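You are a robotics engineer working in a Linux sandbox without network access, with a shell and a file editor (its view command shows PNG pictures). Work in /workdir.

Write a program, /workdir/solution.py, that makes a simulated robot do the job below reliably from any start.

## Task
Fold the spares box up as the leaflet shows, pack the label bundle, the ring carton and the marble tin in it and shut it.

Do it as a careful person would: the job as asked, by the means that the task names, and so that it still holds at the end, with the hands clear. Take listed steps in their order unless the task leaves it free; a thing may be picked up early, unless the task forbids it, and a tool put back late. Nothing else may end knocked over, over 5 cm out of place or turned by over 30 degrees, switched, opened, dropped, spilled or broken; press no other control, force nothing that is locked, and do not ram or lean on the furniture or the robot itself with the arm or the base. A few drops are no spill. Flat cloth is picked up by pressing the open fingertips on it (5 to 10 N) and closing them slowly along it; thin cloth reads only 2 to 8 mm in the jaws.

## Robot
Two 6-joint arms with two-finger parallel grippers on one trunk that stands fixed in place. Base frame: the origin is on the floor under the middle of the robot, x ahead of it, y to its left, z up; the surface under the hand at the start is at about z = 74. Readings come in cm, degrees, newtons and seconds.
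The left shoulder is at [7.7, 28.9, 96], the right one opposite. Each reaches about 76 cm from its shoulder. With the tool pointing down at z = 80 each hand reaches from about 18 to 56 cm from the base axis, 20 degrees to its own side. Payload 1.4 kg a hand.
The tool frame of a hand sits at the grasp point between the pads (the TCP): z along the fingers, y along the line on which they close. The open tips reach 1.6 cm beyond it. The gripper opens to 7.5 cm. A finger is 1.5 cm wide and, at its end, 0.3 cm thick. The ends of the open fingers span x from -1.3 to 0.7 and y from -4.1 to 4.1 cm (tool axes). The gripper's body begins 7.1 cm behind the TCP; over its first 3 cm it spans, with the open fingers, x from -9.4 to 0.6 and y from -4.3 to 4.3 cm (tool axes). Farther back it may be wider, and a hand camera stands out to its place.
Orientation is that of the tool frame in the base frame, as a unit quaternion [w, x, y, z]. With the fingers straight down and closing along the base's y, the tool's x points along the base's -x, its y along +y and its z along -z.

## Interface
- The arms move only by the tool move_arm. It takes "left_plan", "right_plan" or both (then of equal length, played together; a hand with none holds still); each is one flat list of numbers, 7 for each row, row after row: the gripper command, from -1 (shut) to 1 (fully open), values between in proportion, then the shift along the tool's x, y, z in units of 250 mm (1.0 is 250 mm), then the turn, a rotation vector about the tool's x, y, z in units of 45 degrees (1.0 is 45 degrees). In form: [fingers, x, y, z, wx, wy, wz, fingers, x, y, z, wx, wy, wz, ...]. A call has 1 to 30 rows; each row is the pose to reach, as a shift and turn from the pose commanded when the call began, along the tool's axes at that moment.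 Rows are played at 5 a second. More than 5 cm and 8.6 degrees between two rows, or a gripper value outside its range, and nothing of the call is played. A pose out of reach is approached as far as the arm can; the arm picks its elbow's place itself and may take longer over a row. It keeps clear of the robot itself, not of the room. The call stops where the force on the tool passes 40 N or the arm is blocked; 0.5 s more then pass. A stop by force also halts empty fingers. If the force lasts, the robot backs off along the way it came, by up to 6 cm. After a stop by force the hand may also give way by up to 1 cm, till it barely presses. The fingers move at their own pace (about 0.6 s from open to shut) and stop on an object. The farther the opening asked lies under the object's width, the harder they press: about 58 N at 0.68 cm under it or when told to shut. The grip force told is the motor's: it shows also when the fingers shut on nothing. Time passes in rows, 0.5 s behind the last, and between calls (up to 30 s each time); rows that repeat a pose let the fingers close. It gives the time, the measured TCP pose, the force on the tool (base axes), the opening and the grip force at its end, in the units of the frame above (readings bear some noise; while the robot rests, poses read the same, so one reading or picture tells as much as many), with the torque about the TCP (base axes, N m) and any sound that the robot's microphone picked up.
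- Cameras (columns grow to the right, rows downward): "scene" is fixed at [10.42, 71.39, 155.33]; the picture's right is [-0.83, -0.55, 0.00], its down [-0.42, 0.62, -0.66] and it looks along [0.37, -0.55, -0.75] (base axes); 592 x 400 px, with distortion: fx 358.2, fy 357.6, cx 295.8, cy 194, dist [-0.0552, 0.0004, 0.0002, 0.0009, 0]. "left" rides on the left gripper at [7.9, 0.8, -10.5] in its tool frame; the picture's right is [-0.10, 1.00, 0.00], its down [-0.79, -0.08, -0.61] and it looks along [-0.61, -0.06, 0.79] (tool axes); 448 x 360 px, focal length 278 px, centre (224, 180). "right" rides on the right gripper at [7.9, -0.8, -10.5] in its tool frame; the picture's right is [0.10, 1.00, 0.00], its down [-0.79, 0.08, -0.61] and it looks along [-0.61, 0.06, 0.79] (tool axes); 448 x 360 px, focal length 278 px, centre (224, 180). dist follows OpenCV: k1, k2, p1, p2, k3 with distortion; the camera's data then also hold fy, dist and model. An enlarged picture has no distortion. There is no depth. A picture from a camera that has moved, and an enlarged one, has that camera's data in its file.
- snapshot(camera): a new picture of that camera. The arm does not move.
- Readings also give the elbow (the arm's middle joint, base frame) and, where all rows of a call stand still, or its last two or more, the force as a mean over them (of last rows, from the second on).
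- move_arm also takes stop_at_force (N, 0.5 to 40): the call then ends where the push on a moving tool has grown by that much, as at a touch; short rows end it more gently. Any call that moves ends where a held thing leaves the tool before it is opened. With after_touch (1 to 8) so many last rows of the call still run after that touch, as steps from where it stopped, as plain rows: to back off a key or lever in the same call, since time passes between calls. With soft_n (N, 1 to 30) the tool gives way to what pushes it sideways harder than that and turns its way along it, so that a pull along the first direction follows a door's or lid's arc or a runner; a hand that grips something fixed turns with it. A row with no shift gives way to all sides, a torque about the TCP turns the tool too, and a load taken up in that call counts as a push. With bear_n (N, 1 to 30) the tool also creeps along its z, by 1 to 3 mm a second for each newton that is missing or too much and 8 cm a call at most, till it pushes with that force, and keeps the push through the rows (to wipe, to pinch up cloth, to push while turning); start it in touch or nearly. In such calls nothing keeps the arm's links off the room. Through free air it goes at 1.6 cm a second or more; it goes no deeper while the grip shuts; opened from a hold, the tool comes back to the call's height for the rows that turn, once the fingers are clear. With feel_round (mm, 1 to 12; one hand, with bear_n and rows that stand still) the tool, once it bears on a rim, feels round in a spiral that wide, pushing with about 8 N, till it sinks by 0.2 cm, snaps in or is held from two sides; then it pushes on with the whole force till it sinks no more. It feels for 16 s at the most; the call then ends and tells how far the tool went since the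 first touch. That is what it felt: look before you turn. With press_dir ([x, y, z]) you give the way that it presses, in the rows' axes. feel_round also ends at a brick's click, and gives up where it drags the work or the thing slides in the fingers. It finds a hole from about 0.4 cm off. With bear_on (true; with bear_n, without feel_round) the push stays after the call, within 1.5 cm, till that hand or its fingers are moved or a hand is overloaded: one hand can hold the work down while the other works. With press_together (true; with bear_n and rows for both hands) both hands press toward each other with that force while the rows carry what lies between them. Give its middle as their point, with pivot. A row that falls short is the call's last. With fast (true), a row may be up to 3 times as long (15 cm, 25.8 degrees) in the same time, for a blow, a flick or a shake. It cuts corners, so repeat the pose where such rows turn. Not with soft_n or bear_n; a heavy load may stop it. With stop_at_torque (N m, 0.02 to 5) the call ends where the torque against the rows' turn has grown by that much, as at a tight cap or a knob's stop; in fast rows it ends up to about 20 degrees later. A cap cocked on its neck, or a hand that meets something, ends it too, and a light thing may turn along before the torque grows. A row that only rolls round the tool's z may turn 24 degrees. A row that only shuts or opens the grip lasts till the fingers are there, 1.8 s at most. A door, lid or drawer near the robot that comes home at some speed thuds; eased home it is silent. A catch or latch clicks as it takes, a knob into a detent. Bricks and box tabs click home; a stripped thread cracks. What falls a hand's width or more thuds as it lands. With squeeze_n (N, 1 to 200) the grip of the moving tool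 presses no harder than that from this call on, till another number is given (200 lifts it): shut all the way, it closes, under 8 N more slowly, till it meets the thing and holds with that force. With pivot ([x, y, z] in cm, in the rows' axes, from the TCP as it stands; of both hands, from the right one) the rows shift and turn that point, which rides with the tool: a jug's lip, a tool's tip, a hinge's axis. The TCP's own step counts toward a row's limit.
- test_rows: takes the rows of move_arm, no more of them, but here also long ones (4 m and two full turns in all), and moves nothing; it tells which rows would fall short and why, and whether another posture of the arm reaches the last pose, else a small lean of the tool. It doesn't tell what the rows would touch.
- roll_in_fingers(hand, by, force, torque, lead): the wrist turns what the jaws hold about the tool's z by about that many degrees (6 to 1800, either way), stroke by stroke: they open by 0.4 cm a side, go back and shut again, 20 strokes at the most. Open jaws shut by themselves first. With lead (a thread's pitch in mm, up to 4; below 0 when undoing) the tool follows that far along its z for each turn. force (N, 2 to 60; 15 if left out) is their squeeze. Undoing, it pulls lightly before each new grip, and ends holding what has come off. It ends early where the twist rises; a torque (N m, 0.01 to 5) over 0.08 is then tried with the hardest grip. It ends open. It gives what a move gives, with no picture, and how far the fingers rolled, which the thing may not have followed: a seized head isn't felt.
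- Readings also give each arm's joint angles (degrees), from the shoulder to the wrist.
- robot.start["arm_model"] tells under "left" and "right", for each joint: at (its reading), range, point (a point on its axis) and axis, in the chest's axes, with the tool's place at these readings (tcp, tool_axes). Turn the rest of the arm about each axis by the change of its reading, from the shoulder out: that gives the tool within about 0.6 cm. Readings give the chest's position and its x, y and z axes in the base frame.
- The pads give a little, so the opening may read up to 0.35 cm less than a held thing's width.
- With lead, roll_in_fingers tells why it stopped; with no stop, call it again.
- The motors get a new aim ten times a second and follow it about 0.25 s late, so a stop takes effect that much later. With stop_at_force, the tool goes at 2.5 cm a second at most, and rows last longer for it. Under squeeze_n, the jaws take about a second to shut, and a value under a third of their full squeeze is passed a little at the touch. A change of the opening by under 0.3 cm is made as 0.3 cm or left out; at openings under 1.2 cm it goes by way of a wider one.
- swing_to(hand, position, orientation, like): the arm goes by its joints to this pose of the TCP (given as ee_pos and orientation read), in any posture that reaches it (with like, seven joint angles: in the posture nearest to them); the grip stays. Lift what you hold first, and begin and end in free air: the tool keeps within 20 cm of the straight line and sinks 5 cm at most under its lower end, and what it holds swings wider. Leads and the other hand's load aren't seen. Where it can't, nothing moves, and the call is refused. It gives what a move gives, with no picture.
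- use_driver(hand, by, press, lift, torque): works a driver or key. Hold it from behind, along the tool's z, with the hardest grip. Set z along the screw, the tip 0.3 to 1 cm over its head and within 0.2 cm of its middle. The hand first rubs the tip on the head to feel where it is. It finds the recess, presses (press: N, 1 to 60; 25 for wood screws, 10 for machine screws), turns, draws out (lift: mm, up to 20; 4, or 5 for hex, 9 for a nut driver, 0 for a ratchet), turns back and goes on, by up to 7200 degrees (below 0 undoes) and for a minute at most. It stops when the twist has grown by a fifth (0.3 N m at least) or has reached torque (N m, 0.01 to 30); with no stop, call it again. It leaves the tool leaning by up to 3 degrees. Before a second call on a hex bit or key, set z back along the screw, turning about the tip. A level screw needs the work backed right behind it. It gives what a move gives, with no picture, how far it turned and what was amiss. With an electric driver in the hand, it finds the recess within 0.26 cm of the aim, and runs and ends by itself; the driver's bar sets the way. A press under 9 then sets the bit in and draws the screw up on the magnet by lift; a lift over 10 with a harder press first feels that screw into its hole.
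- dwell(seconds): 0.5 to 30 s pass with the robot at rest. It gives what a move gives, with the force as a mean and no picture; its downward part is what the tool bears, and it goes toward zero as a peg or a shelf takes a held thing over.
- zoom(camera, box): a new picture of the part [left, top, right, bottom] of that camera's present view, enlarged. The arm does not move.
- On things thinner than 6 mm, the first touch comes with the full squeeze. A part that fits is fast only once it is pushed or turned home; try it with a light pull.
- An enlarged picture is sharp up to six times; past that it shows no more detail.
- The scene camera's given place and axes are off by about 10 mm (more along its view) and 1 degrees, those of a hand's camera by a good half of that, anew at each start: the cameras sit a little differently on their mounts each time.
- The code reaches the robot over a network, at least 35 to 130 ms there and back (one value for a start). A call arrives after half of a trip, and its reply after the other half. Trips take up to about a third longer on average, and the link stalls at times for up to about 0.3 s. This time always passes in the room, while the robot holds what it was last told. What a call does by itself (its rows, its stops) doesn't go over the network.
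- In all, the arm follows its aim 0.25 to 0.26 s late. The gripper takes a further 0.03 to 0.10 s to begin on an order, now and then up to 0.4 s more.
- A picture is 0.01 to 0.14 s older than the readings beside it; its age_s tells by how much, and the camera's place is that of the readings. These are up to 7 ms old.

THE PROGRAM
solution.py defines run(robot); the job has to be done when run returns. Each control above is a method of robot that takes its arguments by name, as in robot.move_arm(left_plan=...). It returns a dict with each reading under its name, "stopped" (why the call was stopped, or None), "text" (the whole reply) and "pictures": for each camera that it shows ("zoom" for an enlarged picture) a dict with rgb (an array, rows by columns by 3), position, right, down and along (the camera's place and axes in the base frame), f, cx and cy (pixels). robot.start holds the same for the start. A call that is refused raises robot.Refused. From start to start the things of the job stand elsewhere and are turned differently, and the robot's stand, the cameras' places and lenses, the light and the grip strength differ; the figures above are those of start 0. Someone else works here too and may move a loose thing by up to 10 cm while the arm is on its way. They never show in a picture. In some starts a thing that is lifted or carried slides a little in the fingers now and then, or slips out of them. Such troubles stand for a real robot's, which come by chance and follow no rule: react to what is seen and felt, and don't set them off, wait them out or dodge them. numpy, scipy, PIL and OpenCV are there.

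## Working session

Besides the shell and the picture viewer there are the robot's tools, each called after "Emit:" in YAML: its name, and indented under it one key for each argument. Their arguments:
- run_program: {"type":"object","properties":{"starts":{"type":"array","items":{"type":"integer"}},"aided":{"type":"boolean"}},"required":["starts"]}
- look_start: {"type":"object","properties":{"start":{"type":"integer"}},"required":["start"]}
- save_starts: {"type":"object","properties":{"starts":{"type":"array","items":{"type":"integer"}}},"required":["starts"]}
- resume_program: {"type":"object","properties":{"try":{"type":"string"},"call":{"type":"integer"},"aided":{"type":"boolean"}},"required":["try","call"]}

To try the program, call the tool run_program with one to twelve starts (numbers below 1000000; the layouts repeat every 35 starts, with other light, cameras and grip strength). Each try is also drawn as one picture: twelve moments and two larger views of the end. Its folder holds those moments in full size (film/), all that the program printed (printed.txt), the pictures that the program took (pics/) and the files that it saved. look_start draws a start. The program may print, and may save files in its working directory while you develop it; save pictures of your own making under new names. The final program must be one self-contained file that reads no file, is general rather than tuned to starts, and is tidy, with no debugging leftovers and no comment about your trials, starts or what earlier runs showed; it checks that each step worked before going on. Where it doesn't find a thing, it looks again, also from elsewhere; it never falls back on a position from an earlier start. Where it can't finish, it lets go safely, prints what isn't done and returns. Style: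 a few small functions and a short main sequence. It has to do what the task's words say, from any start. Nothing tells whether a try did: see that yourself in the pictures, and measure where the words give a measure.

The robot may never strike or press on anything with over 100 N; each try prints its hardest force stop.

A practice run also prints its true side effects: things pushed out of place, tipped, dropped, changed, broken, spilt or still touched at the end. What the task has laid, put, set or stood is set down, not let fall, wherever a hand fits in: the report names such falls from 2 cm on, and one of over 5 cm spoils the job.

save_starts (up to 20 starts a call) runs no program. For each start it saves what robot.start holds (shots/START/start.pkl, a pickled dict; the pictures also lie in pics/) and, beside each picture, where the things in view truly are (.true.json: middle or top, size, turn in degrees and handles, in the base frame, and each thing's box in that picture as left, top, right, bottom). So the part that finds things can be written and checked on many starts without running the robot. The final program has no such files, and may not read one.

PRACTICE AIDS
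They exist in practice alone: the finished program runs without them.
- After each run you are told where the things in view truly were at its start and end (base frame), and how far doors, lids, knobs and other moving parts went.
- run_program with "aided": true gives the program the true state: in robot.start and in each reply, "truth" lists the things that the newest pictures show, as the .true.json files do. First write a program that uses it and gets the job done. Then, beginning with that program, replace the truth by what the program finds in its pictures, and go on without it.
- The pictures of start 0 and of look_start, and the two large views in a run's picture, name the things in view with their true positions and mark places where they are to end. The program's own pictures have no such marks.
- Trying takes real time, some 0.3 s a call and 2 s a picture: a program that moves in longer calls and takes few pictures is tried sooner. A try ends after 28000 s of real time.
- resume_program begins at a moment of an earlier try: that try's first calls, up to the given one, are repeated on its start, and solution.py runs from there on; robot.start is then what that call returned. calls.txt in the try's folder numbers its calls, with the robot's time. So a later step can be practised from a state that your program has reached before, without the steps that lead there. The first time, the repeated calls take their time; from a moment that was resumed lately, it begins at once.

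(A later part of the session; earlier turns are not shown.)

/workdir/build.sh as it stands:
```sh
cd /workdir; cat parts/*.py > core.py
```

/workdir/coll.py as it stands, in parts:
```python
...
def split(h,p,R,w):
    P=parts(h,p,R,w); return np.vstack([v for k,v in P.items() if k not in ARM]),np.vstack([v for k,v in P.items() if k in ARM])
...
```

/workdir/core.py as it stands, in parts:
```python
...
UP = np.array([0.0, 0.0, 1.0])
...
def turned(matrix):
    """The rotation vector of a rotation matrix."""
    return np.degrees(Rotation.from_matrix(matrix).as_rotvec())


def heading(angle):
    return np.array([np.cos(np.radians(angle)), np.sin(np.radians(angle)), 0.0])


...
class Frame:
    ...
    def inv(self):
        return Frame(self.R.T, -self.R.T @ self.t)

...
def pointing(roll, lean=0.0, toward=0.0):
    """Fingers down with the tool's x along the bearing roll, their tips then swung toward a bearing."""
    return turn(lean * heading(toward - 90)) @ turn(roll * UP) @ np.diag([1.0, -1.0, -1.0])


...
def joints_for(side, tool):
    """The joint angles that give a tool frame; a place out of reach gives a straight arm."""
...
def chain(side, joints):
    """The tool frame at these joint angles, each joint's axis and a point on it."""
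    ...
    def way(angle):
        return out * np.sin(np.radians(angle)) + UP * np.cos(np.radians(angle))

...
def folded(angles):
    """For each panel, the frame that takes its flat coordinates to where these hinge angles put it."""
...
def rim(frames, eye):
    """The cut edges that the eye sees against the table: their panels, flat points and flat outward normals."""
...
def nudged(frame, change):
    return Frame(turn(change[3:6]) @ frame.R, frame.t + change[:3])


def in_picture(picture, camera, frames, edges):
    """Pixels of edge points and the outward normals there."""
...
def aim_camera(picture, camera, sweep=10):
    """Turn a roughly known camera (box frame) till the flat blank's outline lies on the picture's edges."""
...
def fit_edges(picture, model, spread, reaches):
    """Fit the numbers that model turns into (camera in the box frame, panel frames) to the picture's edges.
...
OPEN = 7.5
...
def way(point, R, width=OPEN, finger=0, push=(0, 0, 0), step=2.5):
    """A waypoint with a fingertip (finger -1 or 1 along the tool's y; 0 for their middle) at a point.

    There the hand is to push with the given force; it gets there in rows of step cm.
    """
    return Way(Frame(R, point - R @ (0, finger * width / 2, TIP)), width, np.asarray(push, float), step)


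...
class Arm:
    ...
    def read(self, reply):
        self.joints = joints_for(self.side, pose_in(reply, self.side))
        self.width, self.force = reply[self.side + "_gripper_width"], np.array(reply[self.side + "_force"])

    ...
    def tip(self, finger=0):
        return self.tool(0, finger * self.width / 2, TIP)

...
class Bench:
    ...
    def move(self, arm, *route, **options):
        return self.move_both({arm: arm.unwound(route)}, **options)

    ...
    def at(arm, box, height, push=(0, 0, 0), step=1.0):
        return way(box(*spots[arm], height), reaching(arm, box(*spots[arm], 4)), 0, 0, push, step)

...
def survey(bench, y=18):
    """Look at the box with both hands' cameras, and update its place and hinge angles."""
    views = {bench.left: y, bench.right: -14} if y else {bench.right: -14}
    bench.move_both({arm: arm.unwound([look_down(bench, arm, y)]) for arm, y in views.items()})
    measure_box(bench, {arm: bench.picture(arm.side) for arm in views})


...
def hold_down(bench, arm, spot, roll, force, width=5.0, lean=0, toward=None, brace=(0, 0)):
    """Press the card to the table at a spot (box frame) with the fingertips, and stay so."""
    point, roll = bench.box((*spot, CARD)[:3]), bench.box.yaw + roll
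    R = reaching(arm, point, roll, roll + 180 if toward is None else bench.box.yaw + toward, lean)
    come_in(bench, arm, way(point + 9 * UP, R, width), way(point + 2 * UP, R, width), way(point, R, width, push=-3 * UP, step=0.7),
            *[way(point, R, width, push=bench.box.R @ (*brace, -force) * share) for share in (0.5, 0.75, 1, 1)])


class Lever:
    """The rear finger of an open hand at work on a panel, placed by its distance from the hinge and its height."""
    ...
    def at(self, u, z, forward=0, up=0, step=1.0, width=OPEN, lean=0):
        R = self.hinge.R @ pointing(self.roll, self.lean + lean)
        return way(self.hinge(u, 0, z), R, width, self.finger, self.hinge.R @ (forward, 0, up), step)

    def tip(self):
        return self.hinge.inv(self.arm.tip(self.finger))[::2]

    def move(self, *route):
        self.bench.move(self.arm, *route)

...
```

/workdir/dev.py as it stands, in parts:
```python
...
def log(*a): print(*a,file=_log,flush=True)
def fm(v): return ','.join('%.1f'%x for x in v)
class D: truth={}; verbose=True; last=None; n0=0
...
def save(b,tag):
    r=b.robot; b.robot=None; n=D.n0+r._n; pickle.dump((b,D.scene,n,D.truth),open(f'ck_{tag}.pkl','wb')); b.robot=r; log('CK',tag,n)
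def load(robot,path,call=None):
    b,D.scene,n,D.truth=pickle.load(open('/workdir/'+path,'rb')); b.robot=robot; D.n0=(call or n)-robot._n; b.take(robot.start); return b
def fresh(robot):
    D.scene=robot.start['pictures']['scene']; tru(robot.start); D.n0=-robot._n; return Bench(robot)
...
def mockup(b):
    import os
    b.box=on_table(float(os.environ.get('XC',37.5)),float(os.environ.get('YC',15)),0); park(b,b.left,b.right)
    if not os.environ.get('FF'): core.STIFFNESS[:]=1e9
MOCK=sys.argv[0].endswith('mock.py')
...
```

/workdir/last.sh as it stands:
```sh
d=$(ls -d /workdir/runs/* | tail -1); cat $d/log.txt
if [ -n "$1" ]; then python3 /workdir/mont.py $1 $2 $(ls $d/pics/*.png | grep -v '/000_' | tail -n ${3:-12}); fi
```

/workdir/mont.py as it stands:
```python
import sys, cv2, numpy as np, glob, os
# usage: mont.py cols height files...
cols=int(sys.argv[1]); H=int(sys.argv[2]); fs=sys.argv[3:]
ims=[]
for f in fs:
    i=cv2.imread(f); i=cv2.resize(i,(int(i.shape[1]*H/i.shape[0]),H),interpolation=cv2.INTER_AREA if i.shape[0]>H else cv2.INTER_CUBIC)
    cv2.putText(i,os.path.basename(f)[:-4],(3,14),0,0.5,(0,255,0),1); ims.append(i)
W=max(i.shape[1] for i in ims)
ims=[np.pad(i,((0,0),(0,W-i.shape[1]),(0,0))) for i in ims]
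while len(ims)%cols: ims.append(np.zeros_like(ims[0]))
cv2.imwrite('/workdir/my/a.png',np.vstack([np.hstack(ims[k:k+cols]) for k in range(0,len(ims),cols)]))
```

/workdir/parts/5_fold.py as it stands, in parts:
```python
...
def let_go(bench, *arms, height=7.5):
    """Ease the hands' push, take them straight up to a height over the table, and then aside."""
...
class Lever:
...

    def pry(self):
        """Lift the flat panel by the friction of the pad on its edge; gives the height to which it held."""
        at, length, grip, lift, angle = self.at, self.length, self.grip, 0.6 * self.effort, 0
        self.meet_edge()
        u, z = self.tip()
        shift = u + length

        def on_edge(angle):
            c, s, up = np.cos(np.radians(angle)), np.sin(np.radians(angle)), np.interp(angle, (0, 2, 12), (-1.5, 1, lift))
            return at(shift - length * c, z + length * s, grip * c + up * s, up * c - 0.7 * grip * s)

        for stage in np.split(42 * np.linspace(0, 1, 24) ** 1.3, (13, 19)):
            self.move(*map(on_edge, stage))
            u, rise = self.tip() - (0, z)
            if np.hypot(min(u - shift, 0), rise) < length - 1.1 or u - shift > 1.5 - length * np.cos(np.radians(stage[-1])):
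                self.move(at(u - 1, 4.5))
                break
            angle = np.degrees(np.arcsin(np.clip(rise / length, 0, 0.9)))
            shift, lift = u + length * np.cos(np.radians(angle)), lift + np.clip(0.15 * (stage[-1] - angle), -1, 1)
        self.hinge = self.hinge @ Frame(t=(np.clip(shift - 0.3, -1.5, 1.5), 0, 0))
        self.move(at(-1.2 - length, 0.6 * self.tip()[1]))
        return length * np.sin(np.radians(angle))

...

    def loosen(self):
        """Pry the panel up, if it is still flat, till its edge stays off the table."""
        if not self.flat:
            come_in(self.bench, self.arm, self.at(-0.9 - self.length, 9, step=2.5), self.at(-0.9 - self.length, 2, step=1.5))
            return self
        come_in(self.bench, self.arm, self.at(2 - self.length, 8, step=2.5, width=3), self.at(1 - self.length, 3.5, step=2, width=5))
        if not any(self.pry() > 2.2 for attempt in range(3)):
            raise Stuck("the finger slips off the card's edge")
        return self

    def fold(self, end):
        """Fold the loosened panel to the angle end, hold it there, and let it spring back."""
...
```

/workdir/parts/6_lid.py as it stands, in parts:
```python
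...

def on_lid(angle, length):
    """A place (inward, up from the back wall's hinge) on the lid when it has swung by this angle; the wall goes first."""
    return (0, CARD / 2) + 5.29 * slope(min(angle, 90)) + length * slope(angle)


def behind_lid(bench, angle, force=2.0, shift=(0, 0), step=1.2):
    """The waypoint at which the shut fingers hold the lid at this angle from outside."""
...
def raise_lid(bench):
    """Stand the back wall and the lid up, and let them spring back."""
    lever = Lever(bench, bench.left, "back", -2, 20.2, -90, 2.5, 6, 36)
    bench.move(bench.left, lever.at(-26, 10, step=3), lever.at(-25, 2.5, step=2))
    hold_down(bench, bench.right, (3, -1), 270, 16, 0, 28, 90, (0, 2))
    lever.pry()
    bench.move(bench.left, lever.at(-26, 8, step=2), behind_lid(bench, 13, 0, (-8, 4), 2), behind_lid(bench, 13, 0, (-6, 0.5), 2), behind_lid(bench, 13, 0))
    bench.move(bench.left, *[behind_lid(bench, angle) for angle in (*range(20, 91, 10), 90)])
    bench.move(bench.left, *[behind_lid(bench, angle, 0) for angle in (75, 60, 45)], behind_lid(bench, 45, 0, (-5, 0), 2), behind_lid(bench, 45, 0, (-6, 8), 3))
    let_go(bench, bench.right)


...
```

Emit:
resume_program:
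  try: "088_start12"
  call: 209
  aided: true

```text
start 12: the program ran to its end; ended at 589 s after 55 calls; force stops 0; side effects: sp box lid is still touched; picture: runs/095_start12/film.png
truly, at the start (base frame, cm): spares box middle [37.0, 8.7, 74.1], turned -16.0 degrees; label bundle middle [49.8, -15.4, 74.9], turned -49.0 degrees; spares box inside top [37.1, 8.8, 74.3], turned -16.0 degrees; ring carton middle [26.5, -29.8, 75.0], turned 70.0 degrees; marble tin middle [33.3, -19.5, 75.0], turned 25.0 degrees; spindle gear middle [38.9, -33.5, 77.5], turned -90.0 degrees; spares box left front ear middle [21.8, 2.2, 74.1], turned to -0.0 degrees (shut 90.0, open 0.0); spares box left side middle [24.7, 12.3, 74.1], turned to 0.0 degrees (shut 90.0, open 0.0); spares box inner wall middle [32.4, -7.2, 74.1], turned to -0.0 degrees (shut 90.0, open 0.0); spindle gear middle [47.4, -33.5, 77.5], turned -90.0 degrees; spares box front wall middle [34.0, -1.5, 74.1], turned to -0.0 degrees (shut 90.0, open 0.0); spares box wall top middle [33.2, -4.3, 74.1], turned to -0.0 degrees (shut 90.0, open 0.0); big gear middle [29.4, -41.5, 77.0], turned -90.0 degrees; spares box left back ear middle [27.7, 22.4, 74.1], turned to 0.0 degrees (shut 90.0, open 0.0); idler gear middle [40.4, -42.5, 75.4], turned -90.0 degrees; spares box right front ear middle [46.3, -5.0, 74.1], turned to -0.0 degrees (shut 90.0, open 0.0)
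truly, at the end (base frame, cm): spares box middle [38.5, 4.9, 74.2], turned 0.0 degrees; label bundle middle [49.8, -15.4, 74.9], turned -49.0 degrees; spares box inside top [38.5, 5.1, 74.3], turned 0.0 degrees; ring carton middle [26.5, -29.8, 75.0], turned 70.0 degrees; marble tin middle [33.3, -19.5, 75.0], turned 25.0 degrees; spares box lid middle [38.4, 25.6, 74.1], turned to 0.0 degrees (shut 90.0, open 0.0); spares box lid flap middle [38.3, 35.2, 74.2], turned to 0.0 degrees (shut 90.0, open 0.0); spares box left lid wing middle [26.7, 25.8, 74.2], turned to 0.1 degrees (shut 90.0, open 0.0); spares box back wall middle [38.5, 15.5, 74.1], turned to -0.0 degrees (shut 90.0, open 0.0); spares box left back ear middle [31.2, 12.3, 76.8], turned to 92.5 degrees (shut 90.0, open 0.0); spares box right back ear middle [45.7, 12.6, 76.8], turned to 88.3 degrees (shut 90.0, open 0.0); spares box right lid wing middle [50.1, 26.0, 74.2], turned to 0.1 degrees (shut 90.0, open 0.0); spares box left side middle [28.3, 4.9, 76.8], turned to 89.3 degrees (shut 90.0, open 0.0); filling nozzle middle [40.9, 58.0, 76.5], turned -90.0 degrees; spares box right side middle [48.7, 5.0, 76.8], turned to 89.3 degrees (shut 90.0, open 0.0); filling nozzle middle [48.4, 58.0, 76.5], turned -90.0 degrees
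truly, parts that move: spares box left front ear turns from 90 (shut) to 0 (open) degrees: -0 at the start, -0 to -0 on the way, -0 at the end; spares box left side turns from 90 (shut) to 0 (open) degrees: 0 at the start, 0 to 89.3 on the way, 89.3 at the end; spares box inner wall turns from 90 (shut) to 0 (open) degrees: -0 at the start, -0 to 88.4 on the way, 88.4 at the end; spares box front wall turns from 90 (shut) to 0 (open) degrees: -0 at the start, -0 to 89.5 on the way, 89.5 at the end; spares box wall top turns from 90 (shut) to 0 (open) degrees: -0 at the start, -0 to 90.9 on the way, 90.9 at the end; spares box left back ear turns from 90 (shut) to 0 (open) degrees: 0 at the start, 0 to 92.5 on the way, 92.5 at the end; spares box right front ear turns from 90 (shut) to 0 (open) degrees: -0 at the start, -0 to -0 on the way, -0 at the end; spares box lid flap turns from 90 (shut) to 0 (open) degrees: 0 at the start, 0 to 14.8 on the way, 0 at the end
```

```bash
cd /workdir && ./last.sh
```

```text
lean 4.5 tilt 0 grip 6
    seat 0.0 tip [-4.64 -0.29] F [-5.  1. 12.] 38.5,4.8
4.3(-7) 7.7(-7) 9.5(-8) 11.8(-7) 13.4(-7) 14.8(-9) 0.0(0)
    off 0.0 tip [-6.11  2.82] F [ 1. -2.  0.] 38.5,4.9
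lean 0 tilt 0 grip 6
    seat 0.0 tip [-4.96 -0.29] F [-5.  0. 11.] 38.5,4.9
6.6(-6) 7.8(-6) 0.7(1)
    off 0.7 tip [-6.03  2.93] F [ 0. -2.  1.] 38.5,4.9
lean 8 tilt 0 grip 6
    seat 0.6 tip [-4.85 -0.22] F [-6. -1.  9.] 38.5,4.9
4.2(-7) 8.2(-8) 8.4(-7) 0.5(0)
    off 0.5 tip [-6.09  2.78] F [ 2. -2.  0.] 38.5,4.9
flat edge
lean 0 tilt 0 grip 6
    seat 0.0 tip [-0.69  0.02] F [-4.  1.  6.] 38.5,4.9
0.0(-0)
    off 0.0 tip [-6.13  2.73] F [ 1. -2.  1.] 38.5,4.9
lean -8 tilt 0 grip 6
    seat 0.0 tip [-0.29  0.02] F [-6.  1.  6.] 38.5,4.9
0.0(-0)
    off 0.0 tip [-5.94  2.86] F [ 1. -4.  1.] 38.5,4.9
```

```bash
cd /workdir && cat > solution.py <<'EOF'
import sys; sys.path.insert(0,'/workdir')
from dev import *
core.measure_box=measure_cheat
NM='left lid wing'
def an(): return D.now.get(NM,{}).get('now')
def ex(L,tag):
    a=L.arm; dj=joints_for(a.side,a.command)-a.joints
    log('   ',tag,an(),'tip',L.tip().round(2),'front',L.hinge.inv(a.tip(-L.finger))[2].round(2),'F',(L.hinge.R.T@a.force).round(),'dj',fm(dj),fm(D.now.get('spares box',{}).get('centre',[0])[:2]))
def trial(L,lean,grip,tops,deep):
    L.lean=lean; at,length=L.at,L.length; log('lean',lean,'grip',grip)
    L.move(at(-6,3),at(-0.9-length,0.8),at(-0.9-length,0.8)); ex(L,'hover')
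    L.move(*[at(-0.7-length,-0.3-deep,0,-3,0.5)]*2); ex(L,'down')
    u,z=L.tip()
    for f in (4,7,grip):
        L.move(*[at(-length,z-deep,f,-3)]*2); ex(L,f'push{f}')
    u=L.tip()[0]
    L.move(*[at(-length,z-deep*k,grip,-2) for k in (0.6,0.3,0,0)]); ex(L,'eased')
    u=L.tip()[0]; shift=u+length
    def e(angle):
        c, s, up = np.cos(np.radians(angle)), np.sin(np.radians(angle)), np.interp(angle, (0, 2, 12), (-1.5, 1, 2.7))
        return at(shift - length * c, z + length * s, grip * c + up * s, up * c - 0.7 * grip * s)
    a0=0
    for top in tops:
        L.move(*map(e,np.linspace(a0,top,3))); a0=top; ex(L,f'up{top}')
        if L.tip()[0]>shift-2.8 or an()>17: break
    if an()>5: L.move(e(a0*.5),e(2),at(-5.5,0))
    else: L.move(at(L.tip()[0]-1,4.5))
    L.move(at(-6,3)); ex(L,'off')
@guard
def run(robot):
    b=load(robot,'runs/088_start12/ck_shifted.pkl',209); D.now=D.truth; D.verbose=False
    L=Lever(b,b.left,("wing",-1),23,4.45,-90,4.5,10)
    b.move(b.left, L.at(-3, 10, step=3, width=3))
    hold_down(b,b.right,(1, 19.5), 190, 17.5, 0, 38, 80, (-3, 1))
    b.move(b.left,L.at(2 - L.length, 8, step=2.5, width=3), L.at(1 - L.length, 3.5, step=2, width=5))
    T=range(4,46,4)
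    trial(L,8,10,T,0.4)
EOF
```

```text
(no output)
```

Emit:
resume_program:
  try: "088_start12"
  call: 209
  aided: true

```text
start 12: the program ran to its end; ended at 534 s after 18 calls; force stops 0; side effects: sp box lid is still touched; picture: runs/096_start12/film.png
truly, at the start (base frame, cm): spares box middle [37.0, 8.7, 74.1], turned -16.0 degrees; label bundle middle [49.8, -15.4, 74.9], turned -49.0 degrees; spares box inside top [37.1, 8.8, 74.3], turned -16.0 degrees; ring carton middle [26.5, -29.8, 75.0], turned 70.0 degrees; marble tin middle [33.3, -19.5, 75.0], turned 25.0 degrees; spindle gear middle [38.9, -33.5, 77.5], turned -90.0 degrees; spares box left front ear middle [21.8, 2.2, 74.1], turned to -0.0 degrees (shut 90.0, open 0.0); spares box left side middle [24.7, 12.3, 74.1], turned to 0.0 degrees (shut 90.0, open 0.0); spares box inner wall middle [32.4, -7.2, 74.1], turned to -0.0 degrees (shut 90.0, open 0.0); spindle gear middle [47.4, -33.5, 77.5], turned -90.0 degrees; spares box front wall middle [34.0, -1.5, 74.1], turned to -0.0 degrees (shut 90.0, open 0.0); spares box wall top middle [33.2, -4.3, 74.1], turned to -0.0 degrees (shut 90.0, open 0.0); big gear middle [29.4, -41.5, 77.0], turned -90.0 degrees; spares box left back ear middle [27.7, 22.4, 74.1], turned to 0.0 degrees (shut 90.0, open 0.0); idler gear middle [40.4, -42.5, 75.4], turned -90.0 degrees; spares box right front ear middle [46.3, -5.0, 74.1], turned to -0.0 degrees (shut 90.0, open 0.0)
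truly, at the end (base frame, cm): spares box middle [39.0, 5.0, 74.2], turned -1.0 degrees; label bundle middle [49.8, -15.4, 74.9], turned -49.0 degrees; spares box inside top [39.0, 5.2, 74.3], turned -1.0 degrees; ring carton middle [26.5, -29.8, 75.0], turned 70.0 degrees; marble tin middle [33.3, -19.5, 75.0], turned 25.0 degrees; spares box lid middle [39.2, 25.6, 74.1], turned to 0.0 degrees (shut 90.0, open 0.0); spares box left lid wing middle [27.4, 26.0, 74.1], turned to 0.0 degrees (shut 90.0, open 0.0); spares box back wall middle [39.1, 15.6, 74.2], turned to -0.0 degrees (shut 90.0, open 0.0); spares box left back ear middle [31.8, 12.5, 76.8], turned to 92.5 degrees (shut 90.0, open 0.0); spares box lid flap middle [39.3, 35.2, 74.2], turned to 0.0 degrees (shut 90.0, open 0.0); spares box right back ear middle [46.3, 12.6, 76.8], turned to 88.3 degrees (shut 90.0, open 0.0); spares box right lid wing middle [50.9, 25.8, 74.2], turned to 0.1 degrees (shut 90.0, open 0.0); spares box right side middle [49.1, 4.9, 76.8], turned to 89.3 degrees (shut 90.0, open 0.0); spares box inner wall middle [38.9, -2.2, 76.8], turned to 88.3 degrees (shut 90.0, open 0.0); spares box wall top middle [38.9, -2.6, 79.4], turned to 90.9 degrees (shut 90.0, open 0.0); filling nozzle middle [33.4, 58.0, 76.5], turned -90.0 degrees
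truly, parts that move: spares box left front ear turns from 90 (shut) to 0 (open) degrees: -0 at the start, -0 to -0 on the way, -0 at the end; spares box left side turns from 90 (shut) to 0 (open) degrees: 0 at the start, 0 to 89.3 on the way, 89.3 at the end; spares box inner wall turns from 90 (shut) to 0 (open) degrees: -0 at the start, -0 to 88.3 on the way, 88.3 at the end; spares box front wall turns from 90 (shut) to 0 (open) degrees: -0 at the start, -0 to 89.5 on the way, 89.5 at the end; spares box wall top turns from 90 (shut) to 0 (open) degrees: -0 at the start, -0 to 90.9 on the way, 90.9 at the end; spares box left back ear turns from 90 (shut) to 0 (open) degrees: 0 at the start, 0 to 92.5 on the way, 92.5 at the end; spares box right front ear turns from 90 (shut) to 0 (open) degrees: -0 at the start, -0 to -0 on the way, -0 at the end; spares box lid flap turns from 90 (shut) to 0 (open) degrees: 0 at the start, 0 to 0 on the way, 0 at the end
```

```bash
cd /workdir && ./last.sh
```

```text
lean 8 grip 10
    hover 0.1 tip [-5.62  0.66] front 1.64 F [ 1. -1.  2.] dj -0.1,0.3,0.5,-0.7,0.1,-0.7 38.5,4.8
    down 0.1 tip [-6.02 -0.64] front 0.19 F [-1.  4. 15.] dj -0.4,1.7,0.7,-2.3,0.8,-0.6 38.5,4.8
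    push4 0.1 tip [-5.85 -0.61] front -0.02 F [-9.  3. 16.] dj -0.4,1.5,-1.2,-10.3,-0.6,-1.3 38.5,4.8
    push7 0.1 tip [-5.79 -0.62] front -0.01 F [-8.  2. 16.] dj -0.4,0.9,-0.7,-13.8,-0.5,-2.8 38.5,4.8
    push10 0.1 tip [-5.7 -0.6] front 0.03 F [-8.  3. 19.] dj -0.4,0.6,-1.8,-17.3,-0.7,-3.4 38.5,4.8
    eased 0.4 tip [-2.94 -0.36] front 0.97 F [-6.  1. -1.] dj -0.0,-1.8,-1.9,-10.0,-1.1,-2.1 38.7,4.8
    up4 1.9 tip [-2.62 -0.26] front 0.83 F [-10.   3.  -3.] dj -0.3,-2.3,-3.7,-11.1,-1.6,-2.2 38.9,4.9
    up8 3.3 tip [-2.61 -0.16] front 0.94 F [-8.  2. -4.] dj -0.2,-2.7,-3.5,-10.3,-1.9,-3.1 38.9,4.9
    up12 7.2 tip [-2.56  0.16] front 1.24 F [-9.  1. -5.] dj -0.3,-2.8,-3.8,-10.5,-1.9,-3.4 38.9,4.9
    up16 11.1 tip [-2.5   0.48] front 1.52 F [-8.  2. -4.] dj -0.2,-2.9,-3.5,-10.9,-1.9,-3.5 38.9,4.9
    up20 13.7 tip [-2.39  0.68] front 1.79 F [-8.  2. -5.] dj -0.3,-2.6,-4.0,-10.0,-1.9,-3.5 39.0,5.0
    up24 0.0 tip [5.96 3.83] front 6.89 F [ 1.  0. -0.] dj -0.2,-0.5,0.1,-0.5,-0.4,-0.9 39.0,5.0
    off 0.0 tip [-5.99  3.01] front 4.07 F [ 2. -1. -1.] dj 0.3,-0.7,0.7,-0.6,-0.4,0.5 39.0,5.0
```

```bash
cd /workdir && grep -l "blocked" runs/*/log.txt | tail -8; grep -B3 "blocked" runs/0[5-8]*/log.txt | cut -c1-200 | tail -30; python3 - <<'EOF'
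s=open('solution.py').read()
i=s.index("    hold_down(b,b.right")
s=s[:i]+"""    core.MOST_GIVE=30; at=L.at
    b.move(b.left,at(-8,4,width=1),at(-8,-1.5,width=1)); ex(L,'down')
    for f in (3,6,9,10,11,12,13,14,15,16,17,18):
        L.move(*[at(-5.7,-1.5,f+0.1*k,0,width=1) for k in range(8)]); ex(L,f'push{f}')
        log('       err',(L.arm.command.t-chain('left',L.arm.joints)[0].t).round(1))
"""
open('solution.py','w').write(s)
EOF
```

```text
runs/067_start17/log.txt
runs/070_start17/log.txt
runs/074_start17/log.txt
runs/078_start17/log.txt
runs/088_start12/log.txt
runs/091_start12/log.txt
runs/067_start17/log.txt-181 pry l 10.0,22.3,0.3 e-0.4,0.3,-0.7 F6,0,18 w6.2 
runs/067_start17/log.txt:STUCK stopped in row 9 (left hand): the arm was blocked (hand on something outside); the commanded pose is now the measured one []
runs/067_start17/log.txt:run:9 fold:924 pry:915 move:901 move:493 mb:36 move_both:507 Stuck('stopped in row 9 (left hand): the arm was blocked (hand on something outside); the commanded pose is now th
--
runs/070_start17/log.txt-see  
runs/070_start17/log.txt-CK shifted 183
runs/070_start17/log.txt-184 fold_lid_ l -11.2,20.6,10.2 e-0.0,0.1,-0.1 F2,0,0 w3.0 
runs/070_start17/log.txt:STUCK stopped in row 5 (right hand): the arm was blocked (hand on something outside); the commanded pose is now the measured one []
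runs/070_start17/log.txt:run:12 fold_lid_panel:900 hold_down:692 come_in:675 move:493 mb:36 move_both:507 Stuck('stopped in row 5 (right hand): the arm was blocked (hand on something outside); the com
--
runs/074_start17/log.txt-18.0 12.5 17 [ 1.9   7.29  3.2   6.14 -4.17 -2.2 ] [ 3.3 -5.4 19. ] None
runs/074_start17/log.txt-19.5 12.4 17 [ 2.14  6.73  3.47  6.79 -4.42 -2.29] [ 3.  -4.9 16.7] None
runs/074_start17/log.txt-21.0 13.1 18 [ 2.35  7.22  3.16  7.89 -4.63 -2.67] [ 0.5 -7.5 16.4] None
runs/074_start17/log.txt:22.5 15.8 21 [ 2.74  8.59  4.87  7.79 -4.92 -2.73] [ 1.1 -0.9  4.4] stopped in row 2 (right hand): the arm was blocked; the commanded pose is now the measured one
--
runs/074_start17/log.txt-19.5 12.5 16 [-0.85  8.58  4.14  3.09  3.36  0.44] [-2.3 -1.6 23.7] None
runs/074_start17/log.txt-21.0 12.7 17 [-0.83  8.45  4.63  3.09  3.68  0.39] [-3.5 -4.8 23.7] None
runs/074_start17/log.txt-22.5 12.7 18 [-0.84  7.77  5.    4.48  4.03  0.6 ] [-1.4  0.4 23. ] None
runs/074_start17/log.txt:24.0 15.7 21 [-0.83 10.4   5.67  4.38  4.53  0.72] [-0.7 -0.8  5.2] stopped in row 2 (right hand): the arm was blocked (hand on something outside); the commanded pose is now t
--
runs/078_start17/log.txt-    7N tip -4.3,0.0 lean 10.7 slant 0.6 dj 0.2,0.1,-2.0,-7.5,-1.1,-1.2
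runs/078_start17/log.txt-194 run l -10.2,23.2,0.2 e-0.1,0.2,0.3 F-13,6,18 w7.5 
runs/078_start17/log.txt-    10N tip -4.2,-0.2 lean 6.7 slant 0.2 dj -0.4,0.0,-2.5,-14.5,-0.7,-3.6
runs/078_start17/log.txt:STUCK stopped in row 2 (left hand): the arm was blocked (hand on something outside); the commanded pose is now the measured one []
runs/078_start17/log.txt:run:28 move:714 move:496 mb:36 move_both:510 Stuck('stopped in row 2 (left hand): the arm was blocked (hand on something outside); the commanded pose is now the measured one')
--
runs/088_start12/log.txt-263 survey l -0.1,32.9,16.6 e-0.1,-0.1,-0.4 F-3,-2,-1 w7.5 r -0.2,-14.2,16.8 e-0.2,-0.2,-0.2 F-3,-2,-1 w7.5 
runs/088_start12/log.txt-265 survey 
runs/088_start12/log.txt-266 fold_lid_ l -11.2,23.2,10.1 e-0.0,0.2,-0.1 F2,2,-0 w3.0 
runs/088_start12/log.txt:STUCK stopped in row 11 (right hand): the arm was blocked; the commanded pose is now the measured one []
```

Emit:
resume_program:
  try: "088_start12"
  call: 209
  aided: true

```text
start 12: the program ran to its end; ended at 533 s after 14 calls; force stops 0; side effects: none; picture: runs/097_start12/film.png
truly, at the start (base frame, cm): spares box middle [37.0, 8.7, 74.1], turned -16.0 degrees; label bundle middle [49.8, -15.4, 74.9], turned -49.0 degrees; spares box inside top [37.1, 8.8, 74.3], turned -16.0 degrees; ring carton middle [26.5, -29.8, 75.0], turned 70.0 degrees; marble tin middle [33.3, -19.5, 75.0], turned 25.0 degrees; spindle gear middle [38.9, -33.5, 77.5], turned -90.0 degrees; spares box left front ear middle [21.8, 2.2, 74.1], turned to -0.0 degrees (shut 90.0, open 0.0); spares box left side middle [24.7, 12.3, 74.1], turned to 0.0 degrees (shut 90.0, open 0.0); spares box inner wall middle [32.4, -7.2, 74.1], turned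 to -0.0 degrees (shut 90.0, open 0.0); spindle gear middle [47.4, -33.5, 77.5], turned -90.0 degrees; spares box front wall middle [34.0, -1.5, 74.1], turned to -0.0 degrees (shut 90.0, open 0.0); spares box wall top middle [33.2, -4.3, 74.1], turned to -0.0 degrees (shut 90.0, open 0.0); big gear middle [29.4, -41.5, 77.0], turned -90.0 degrees; spares box left back ear middle [27.7, 22.4, 74.1], turned to 0.0 degrees (shut 90.0, open 0.0); idler gear middle [40.4, -42.5, 75.4], turned -90.0 degrees; spares box right front ear middle [46.3, -5.0, 74.1], turned to -0.0 degrees (shut 90.0, open 0.0)
truly, at the end (base frame, cm): spares box middle [39.7, 4.0, 74.2], turned -2.0 degrees; label bundle middle [49.8, -15.4, 74.9], turned -49.0 degrees; spares box inside top [39.7, 4.2, 74.3], turned -2.0 degrees; ring carton middle [26.5, -29.8, 75.0], turned 70.0 degrees; marble tin middle [33.3, -19.5, 75.0], turned 25.0 degrees; spares box lid middle [40.3, 24.6, 74.2], turned to 0.0 degrees (shut 90.0, open 0.0); spares box left lid wing middle [28.6, 25.4, 74.2], turned to -0.0 degrees (shut 90.0, open 0.0); spares box lid flap middle [40.7, 34.2, 74.2], turned to 0.0 degrees (shut 90.0, open 0.0); spares box wall top middle [39.4, -3.6, 79.4], turned to 90.9 degrees (shut 90.0, open 0.0); spares box back wall middle [40.0, 14.6, 74.2], turned to -0.0 degrees (shut 90.0, open 0.0); spares box left back ear middle [32.7, 11.7, 76.8], turned to 92.5 degrees (shut 90.0, open 0.0); spares box front wall middle [39.4, -3.9, 76.8], turned to 89.5 degrees (shut 90.0, open 0.0); spares box inner wall middle [39.4, -3.2, 76.8], turned to 88.3 degrees (shut 90.0, open 0.0); spares box right lid wing middle [52.1, 24.6, 74.2], turned to 0.0 degrees (shut 90.0, open 0.0); spares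 box right back ear middle [47.2, 11.4, 76.8], turned to 88.3 degrees (shut 90.0, open 0.0); spares box left side middle [29.5, 4.4, 76.8], turned to 89.3 degrees (shut 90.0, open 0.0)
truly, parts that move: spares box left front ear turns from 90 (shut) to 0 (open) degrees: -0 at the start, -0 to -0 on the way, -0 at the end; spares box left side turns from 90 (shut) to 0 (open) degrees: 0 at the start, 0 to 89.3 on the way, 89.3 at the end; spares box inner wall turns from 90 (shut) to 0 (open) degrees: -0 at the start, -0 to 88.3 on the way, 88.3 at the end; spares box front wall turns from 90 (shut) to 0 (open) degrees: -0 at the start, -0 to 89.5 on the way, 89.5 at the end; spares box wall top turns from 90 (shut) to 0 (open) degrees: -0 at the start, -0 to 90.9 on the way, 90.9 at the end; spares box left back ear turns from 90 (shut) to 0 (open) degrees: 0 at the start, 0 to 92.5 on the way, 92.5 at the end; spares box right front ear turns from 90 (shut) to 0 (open) degrees: -0 at the start, -0 to -0 on the way, -0 at the end; spares box lid flap turns from 90 (shut) to 0 (open) degrees: 0 at the start, 0 to 0 on the way, 0 at the end
```

```bash
cd /workdir && ./last.sh
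```

```text
    down -0.1 tip [-4.82 -0.71] front -0.61 F [-8.  7. 31.] dj -0.6,2.9,0.9,-5.5,0.1,-0.5 38.5,4.4
    push3 -0.1 tip [-4.45 -0.63] front -0.48 F [-10.   8.  31.] dj -0.5,1.7,0.1,-7.7,1.7,-2.4 38.5,4.4
       err [ 2.6  0.5 -0. ]
    push6 -0.0 tip [-0.72 -0.19] front 0.12 F [-1.  1.  2.] dj -0.2,0.3,-0.2,-1.2,0.7,-0.8 39.7,4.0
       err [0.6 0.2 0.1]
    push9 -0.0 tip [0.97 0.4 ] front 0.75 F [-1.  1. -0.] dj -0.2,-0.1,-0.4,-1.1,0.3,0.2 39.7,4.0
       err [0.7 0.1 0.3]
    push10 -0.0 tip [1.84 0.73] front 1.12 F [-2. -1.  1.] dj -0.2,-0.4,-0.5,-0.5,-0.3,0.0 39.7,4.0
       err [ 0.7 -0.1  0.4]
    push11 -0.0 tip [2.46 1.03] front 1.43 F [-1.  1. -2.] dj 0.1,-0.4,-0.5,-1.1,-0.5,-0.2 39.7,4.0
       err [ 0.9 -0.   0.5]
    push12 -0.0 tip [3.26 1.41] front 1.84 F [-1.  0. -2.] dj -0.1,-0.7,-0.7,-0.6,-0.4,-0.4 39.7,4.0
       err [ 1.  -0.1  0.6]
    push13 -0.0 tip [4.23 1.85] front 2.32 F [ 1.  1. -2.] dj 0.0,-0.7,-0.4,-0.6,0.3,-0.6 39.7,4.0
       err [0.8 0.2 0.6]
    push14 -0.0 tip [5.21 2.37] front 2.86 F [ 0. -0. -2.] dj -0.1,-0.8,-0.4,-0.3,0.3,-0.4 39.7,4.0
       err [0.7 0.1 0.6]
    push15 -0.0 tip [5.68 2.66] front 3.16 F [ 0.  1. -2.] dj 0.0,-0.9,-0.5,-0.8,0.1,-0.5 39.7,4.0
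       err [1.  0.1 0.8]
    push16 -0.0 tip [6.52 3.15] front 3.67 F [ 0.  0. -1.] dj -0.3,-1.1,-0.4,-0.9,-0.1,-0.4 39.7,4.0
       err [ 0.9 -0.1  0.9]
    push17 -0.0 tip [7.16 3.61] front 4.17 F [-1.  1. -3.] dj 0.1,-0.9,-0.6,-1.1,0.2,-0.4 39.7,4.0
       err [1.1 0.2 0.9]
    push18 -0.0 tip [7.93 4.23] front 4.8 F [-0.  2. -3.] dj -0.0,-0.7,-0.3,-1.8,0.2,-0.4 39.7,4.0
       err [1.  0.1 0.9]
```

```bash
cd /workdir && python3 - <<'EOF'
s=open('parts/5_fold.py').read()
s=s.replace('''    def pry(self):
        """Lift the flat panel by the friction of the pad on its edge; gives the height to which it held."""''','''    def pry(self, end):
        """Lift the flat panel to the angle end by the friction of the pad on its edge; gives the height to which it held."""''')
s=s.replace("np.split(42 * np.linspace","np.split(end * np.linspace")
s=s.replace("    def loosen(self):","    def loosen(self, end=42):").replace("self.pry() > 2.2","self.pry(end) > 2.2")
open('parts/5_fold.py','w').write(s)
s=open('parts/6_lid.py').read()
i=s.index("def on_lid")
new='''def lift_lid(bench, end):
    """Bend the creases at the back so far that the lid stays off the table."""
    lever = Lever(bench, bench.left, "back", -2, 24.45, -90, 2.0, 6)
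    bench.move(bench.left, lever.at(-24, 10, step=3, width=3))
    hold_down(bench, bench.right, (3, -1), 270, 16, 0, 28, 90, (0, 2))
    lever.loosen(end)
    let_go(bench, bench.left, bench.right, height=12)


def bend_lid_panel(bench, name):
    """Lay a finger under a wing or the flap, press the lid down, and lift the finger till the crease gives."""
    spot, toward, inward, holding = {
        ("wing", -1): ((-13.7, 23.4), -50, 0, ((-2, 18.5), 190, 17, 0, 35, 80)),
        ("wing", 1): ((13.1, 23.2), -90, 180, ((2, 17.5), 190, 17, 0, 35, 80)),
        "flap": ((-3, 29.6), -90, -90, ((-3, 19.5), 190, 17, 0, 35, 80))}[name]
    R, back, inward = bench.box.R @ pointing(toward - 90, 55, toward), -heading(toward), heading(inward)

    def at(shift, push=np.zeros(3), step=1.0):
        return way(bench.box(np.r_[spot, 0.4] + shift), R, OPEN, 1, bench.box.R @ push, step)

    bench.move(bench.left, at(6 * back + 9 * UP, step=3), at(6 * back + UP, step=2), at(3 * back + 0.3 * UP, step=1.5), at(0.3 * UP), at(0, -2 * UP))
    hold_down(bench, bench.right, *holding)
    for share in (0.4, 0.7, 1):
        bench.move(bench.left, *[at(share * (0.9 * inward + 1.2 * UP), share * (5 * inward + 4 * UP - back))] * 2)
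    bench.move(bench.left, at(0.5 * UP, 2 * UP), at(0.3 * UP), at(3 * back + 0.3 * UP), at(6 * back + UP, step=2))
    let_go(bench, bench.left, bench.right, height=10)


def fold_lid_panel(bench, name, end):
    """Fold a wing or the flap right over onto the lid, so that it springs back to a little past square."""
    holding, along, *working = {
        ("wing", -1): (((1, 19.5), 190, 17.5, 0, 38, 80, (-3, 1)), 23, -90, 4.5, 10),
        ("wing", 1): (((-4, 17.5), 350, 16, 0, 15, 65, (3, 1)), -19.7, 90, 4.5, 9),
        "flap": (((-3, 19.5), 150, 16, 0, 35, 80, (0, 4)), -3, -90, 5.0, 10)}[name]
    lever = Lever(bench, bench.left, name, along, 4.45, *working)
    bench.move(bench.left, lever.at(-3, 13, step=3, width=3))
    hold_down(bench, bench.right, *holding)
    lever.loosen().fold(end)
    let_go(bench, bench.left, bench.right, height=11)


'''
s=new+s[i:]
s=s.replace('''    lever = Lever(bench, bench.left, "back", -2, 20.2, -90, 2.5, 6, 36)
    bench.move(bench.left, lever.at(-26, 10, step=3), lever.at(-25, 2.5, step=2))
    hold_down(bench, bench.right, (3, -1), 270, 16, 0, 28, 90, (0, 2))
    lever.pry()
    bench.move(bench.left, lever.at(-26, 8, step=2), behind_lid(bench, 13, 0, (-8, 4), 2), behind_lid(bench, 13, 0, (-6, 0.5), 2), behind_lid(bench, 13, 0))
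''','''    bench.move(bench.left, behind_lid(bench, 13, 0, (-8, 10), 3), behind_lid(bench, 13, 0, (-6, 0.5), 2))
    hold_down(bench, bench.right, (3, -1), 270, 16, 0, 28, 90, (0, 2))
    bench.move(bench.left, behind_lid(bench, 13, 0))
''')
open('parts/6_lid.py','w').write(s)
EOF
sh build.sh
cat > solution.py <<'EOF'
import sys; sys.path.insert(0,'/workdir')
from dev import *
core.measure_box=measure_cheat
@guard
def run(robot):
    if MOCK: b=fresh(robot); mockup(b); D.verbose=False
    else: b=load(robot,'runs/088_start12/ck_shifted.pkl',209); D.now=D.truth
    lift_lid(b,52); survey(b,33); save(b,'lifted')
    for n in (("wing",-1),("wing",1),"flap"):
        bend_lid_panel(b,n); survey(b,33)
    save(b,'bent')
EOF
YC=3 XC=37.2 FF=1 GAP=2 python3 mock.py 17; YC=3 XC=37.2 GAP=2 python3 mock.py 17; cat tmp/log.txt
```

```text
call 16 chest left 7.1 16 cam [ 7. 34. 93.]
call 17 chest left 14.6 0 cam [15. 28. 84.]
call 20 chest left 14.5 1 cam [14. 29. 85.]
call 21 chest left 14.4 0 cam [14. 29. 85.]
call 22 chest left 14.4 1 cam [14. 29. 86.]
call 23 chest left 14.4 0 cam [14. 29. 85.]
call 24 chest left 7.2 12 cam [ 7. 33. 91.]
call 25 chest left 15.0 0 cam [15. 34. 91.]
call 28 limit left 0.4 13 [53. 33. 81.] [-17.  82.  22.  88.  39. -30.]
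call 34 limit left 1.0 7 [51. 30. 78.] [-16.  84.  28.  87.  39. -27.]
call 35 limit left 1.0 0 [50. 32. 74.] [-17.  91.  23.  87.  39. -29.]
call 39 limit left 1.0 11 [35. 38. 88.] [-32.  44.  84.  87.  48. -51.]
start 17 calls 49
call 16 chest left 7.1 16 cam [ 7. 34. 93.]
call 17 chest left 14.6 0 cam [15. 28. 85.]
call 18 hands 1.9 28 fm fp
call 20 chest left 14.5 0 cam [15. 29. 85.]
call 21 chest left 14.5 0 cam [15. 29. 85.]
call 22 chest left 14.5 0 cam [15. 29. 86.]
call 23 chest left 14.5 0 cam [15. 28. 85.]
call 24 chest left 7.2 12 cam [ 7. 33. 91.]
call 25 chest left 15.0 0 cam [15. 34. 91.]
call 28 limit left 0.4 13 [53. 33. 81.] [-17.  82.  22.  88.  39. -30.]
call 28 table left 0.4 18 body
call 34 limit left 1.0 7 [51. 30. 78.] [-16.  84.  28.  87.  39. -27.]
call 34 table left -1.2 8 body
call 35 limit left 1.0 15 [47. 32. 86.] [-18.  64.  50.  87.  40. -31.]
call 35 table left -1.2 0 body
call 39 limit left 1.0 12 [35. 38. 87.] [-33.  47.  84.  87.  46. -48.]
start 17 calls 49
CK lifted 15
CK bent 49
```

```bash
cd /workdir && python3 - <<'EOF'
s=open('parts/6_lid.py').read()
i=s.index("    spot, toward, inward, holding"); j=s.index("    def at(shift")
s=s[:i]+'''    spot, lean, toward, inward, holding = {
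        ("wing", -1): ((-12.5, 23), 30, 0, 0, ((1, 19.5), 190, 17.5, 0, 38, 80)),
        ("wing", 1): ((13.7, 23.2), 52, -68, 180, ((2, 17.5), 190, 17, 0, 35, 80)),
        "flap": ((0, 29.8), 48, -80, -90, ((-3, 19.5), 190, 17, 0, 35, 80))}[name]
    R, back, inward = bench.box.R @ pointing(toward - 90, lean, toward), -heading(toward) * lean / 50, heading(inward)

'''+s[j:]
s=s.replace("np.r_[spot, 0.4]","np.r_[spot, 0.2]")
open('parts/6_lid.py','w').write(s)
EOF
sh build.sh
YC=3 XC=37.2 FF=1 GAP=2 python3 mock.py 17; YC=3 XC=37.2 GAP=2 python3 mock.py 17; cat tmp/log.txt
```

```text
call 16 chest left 15.1 22 body [15. 36. 89.]
call 16 limit left 1.0 29 [31. 26. 81.] [ -2.  -7. 174. -24.  90.  89.]
call 17 limit left 1.0 2 [29. 26. 78.] [ -2.   0. 174. -26.  90.  89.]
call 20 limit left 1.0 1 [31. 26. 80.] [ -2.  -4. 174. -26.  90.  90.]
call 23 limit left 1.0 4 [30. 26. 81.] [ -2.  -8. 174. -22.  89.  87.]
call 24 limit left 1.0 0 [30. 26. 83.] [ -3. -24. 174.  -9.  88.  87.]
call 24 chest left 15.6 10 body [16. 36. 89.]
start 17 calls 49
call 16 chest left 15.1 22 body [15. 36. 89.]
call 16 limit left 1.0 25 [26. 26. 84.] [ -2. -44. 174.  16.  89.  89.]
call 17 limit left 1.0 0 [30. 26. 80.] [ -2.  -5. 174. -25.  90.  89.]
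call 19 hands 0.5 0 cam cam
call 20 limit left 1.0 0 [29. 26. 79.] [ -2.  -4. 174. -22.  90.  89.]
call 21 limit left 1.0 0 [29. 26. 79.] [ -2.  -5. 174. -20.  90.  89.]
call 22 limit left 1.4 1 [29. 26. 79.] [ -2.  -7. 174. -18.  90.  89.]
call 23 limit left 1.0 0 [29. 26. 79.] [ -2.  -5. 174. -21.  90.  89.]
call 24 limit left 1.0 0 [30. 26. 83.] [ -3. -24. 174.  -9.  88.  87.]
call 24 chest left 15.6 10 body [16. 36. 89.]
start 17 calls 49
CK lifted 15
CK bent 49
```

```bash
cd /workdir && cat runs/088_start6/log.txt | cut -c1-200; cat > t19.py <<'EOF'
import sys,pickle; sys.path.insert(0,'/workdir')
from core import *
np.set_printoptions(precision=2,suppress=True,linewidth=200)
P=pickle.load(open('runs/088_start6/pics.pkl','rb'))
ims=[]
for p in P[-8:]:
    pic=p['pic']; cam=p['box'].inv@p['camera']
    rough=aim_camera(pic,cam,10); fr=folded({})
    x,info,m=fit_edges(pic,lambda x:(nudged(rough,x),fr),[2]*3+[4]*3,(14,8,5,3,3))
    c=nudged(rough,x)
    print(p['n'],len(m),(c.t-cam.t),turned(c.R@cam.R.T))
    im=pic['rgb'].copy()
    for cc,col in ((cam,(0,0,255)),(c,(0,255,0))):
        e=rim(fr,cc.t); at,_=in_picture(pic,cc,fr,e)
        for u,v in at:
            if abs(u)<1e4 and abs(v)<1e4: cv2.circle(im,(int(u),int(v)),1,col,-1)
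    ims.append(cv2.resize(im,(336,270),interpolation=cv2.INTER_AREA))
cv2.imwrite('my/a.png',np.vstack([np.hstack(ims[:4]),np.hstack(ims[4:])])[...,::-1])
EOF
python3 t19.py
```

```text
found 41.8,6.4,74.0 14.119219764331453 
laid 37.7,14.1,74.0 0.9784933217450107 
run:14 gauge:590 Stuck("the left hand's camera doesn't make out the blank")
15 107 [ 0.39 -0.42  0.7 ] [ 0.15  0.79 -0.31]
17 31 [-0.06  0.13 -0.59] [ 1.04 -1.6  -0.12]
19 164 [ 0.68  0.97 -0.82] [-1.84 -0.44 -1.28]
21 79 [ 0.15  0.68 -0.16] [ 0.32 -0.4   1.01]
23 105 [0.01 0.11 0.54] [-0.48  0.76  0.7 ]
25 70 [-0.19  0.82 -1.11] [-1.69 -1.66  0.37]
27 104 [ 0.21  0.48 -0.01] [-0.19 -0.49  0.8 ]
29 45 [ 0.17 -0.13 -0.29] [0.29 0.74 0.41]
```

View /workdir/my/a.png

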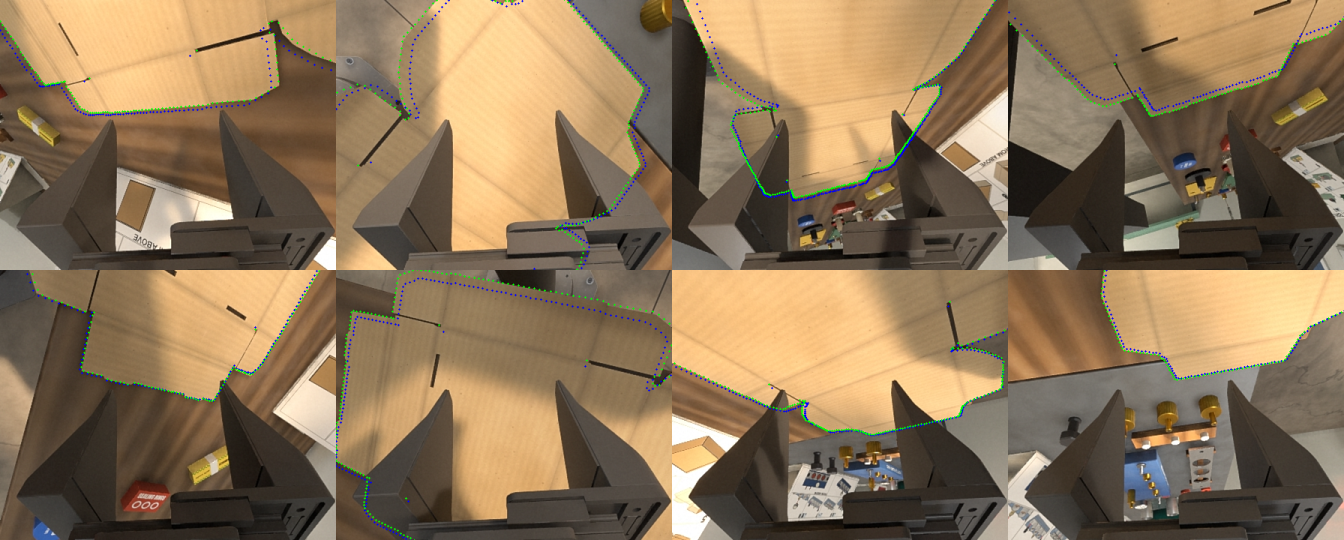

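```bash
cd /workdir && cat > t20.py <<'EOF'
import sys,pickle; sys.path.insert(0,'/workdir')
from core import *
for s in (0,12,17):
    P=[p for p in pickle.load(open(f'runs/088_start{s}/pics.pkl','rb')) if 'true' in p]
    print(s,len(P),[p['n'] for p in P])
P=[p for p in pickle.load(open(f'runs/088_start12/pics.pkl','rb')) if 'true' in p]
ims=[P[k]['pic']['rgb'] for k in (4,5,12,13,16,17)]
cv2.imwrite('my/a.png',np.vstack([np.hstack(ims[0::2]),np.hstack(ims[1::2])])[...,::-1])
EOF
python3 t20.py
```

```text
0 30 [67, 68, 87, 88, 107, 108, 118, 119, 129, 130, 139, 140, 149, 150, 159, 160, 169, 170, 186, 187, 200, 201, 220, 221, 240, 241, 260, 261, 280, 281]
12 32 [55, 56, 82, 83, 102, 103, 113, 114, 124, 125, 134, 135, 144, 145, 161, 162, 175, 176, 195, 196, 202, 203, 209, 210, 237, 238, 264, 265, 271, 272, 297, 298]
17 26 [49, 50, 69, 70, 89, 90, 100, 101, 111, 112, 121, 122, 131, 132, 148, 149, 175, 176, 195, 196, 215, 216, 235, 236, 255, 256]
```

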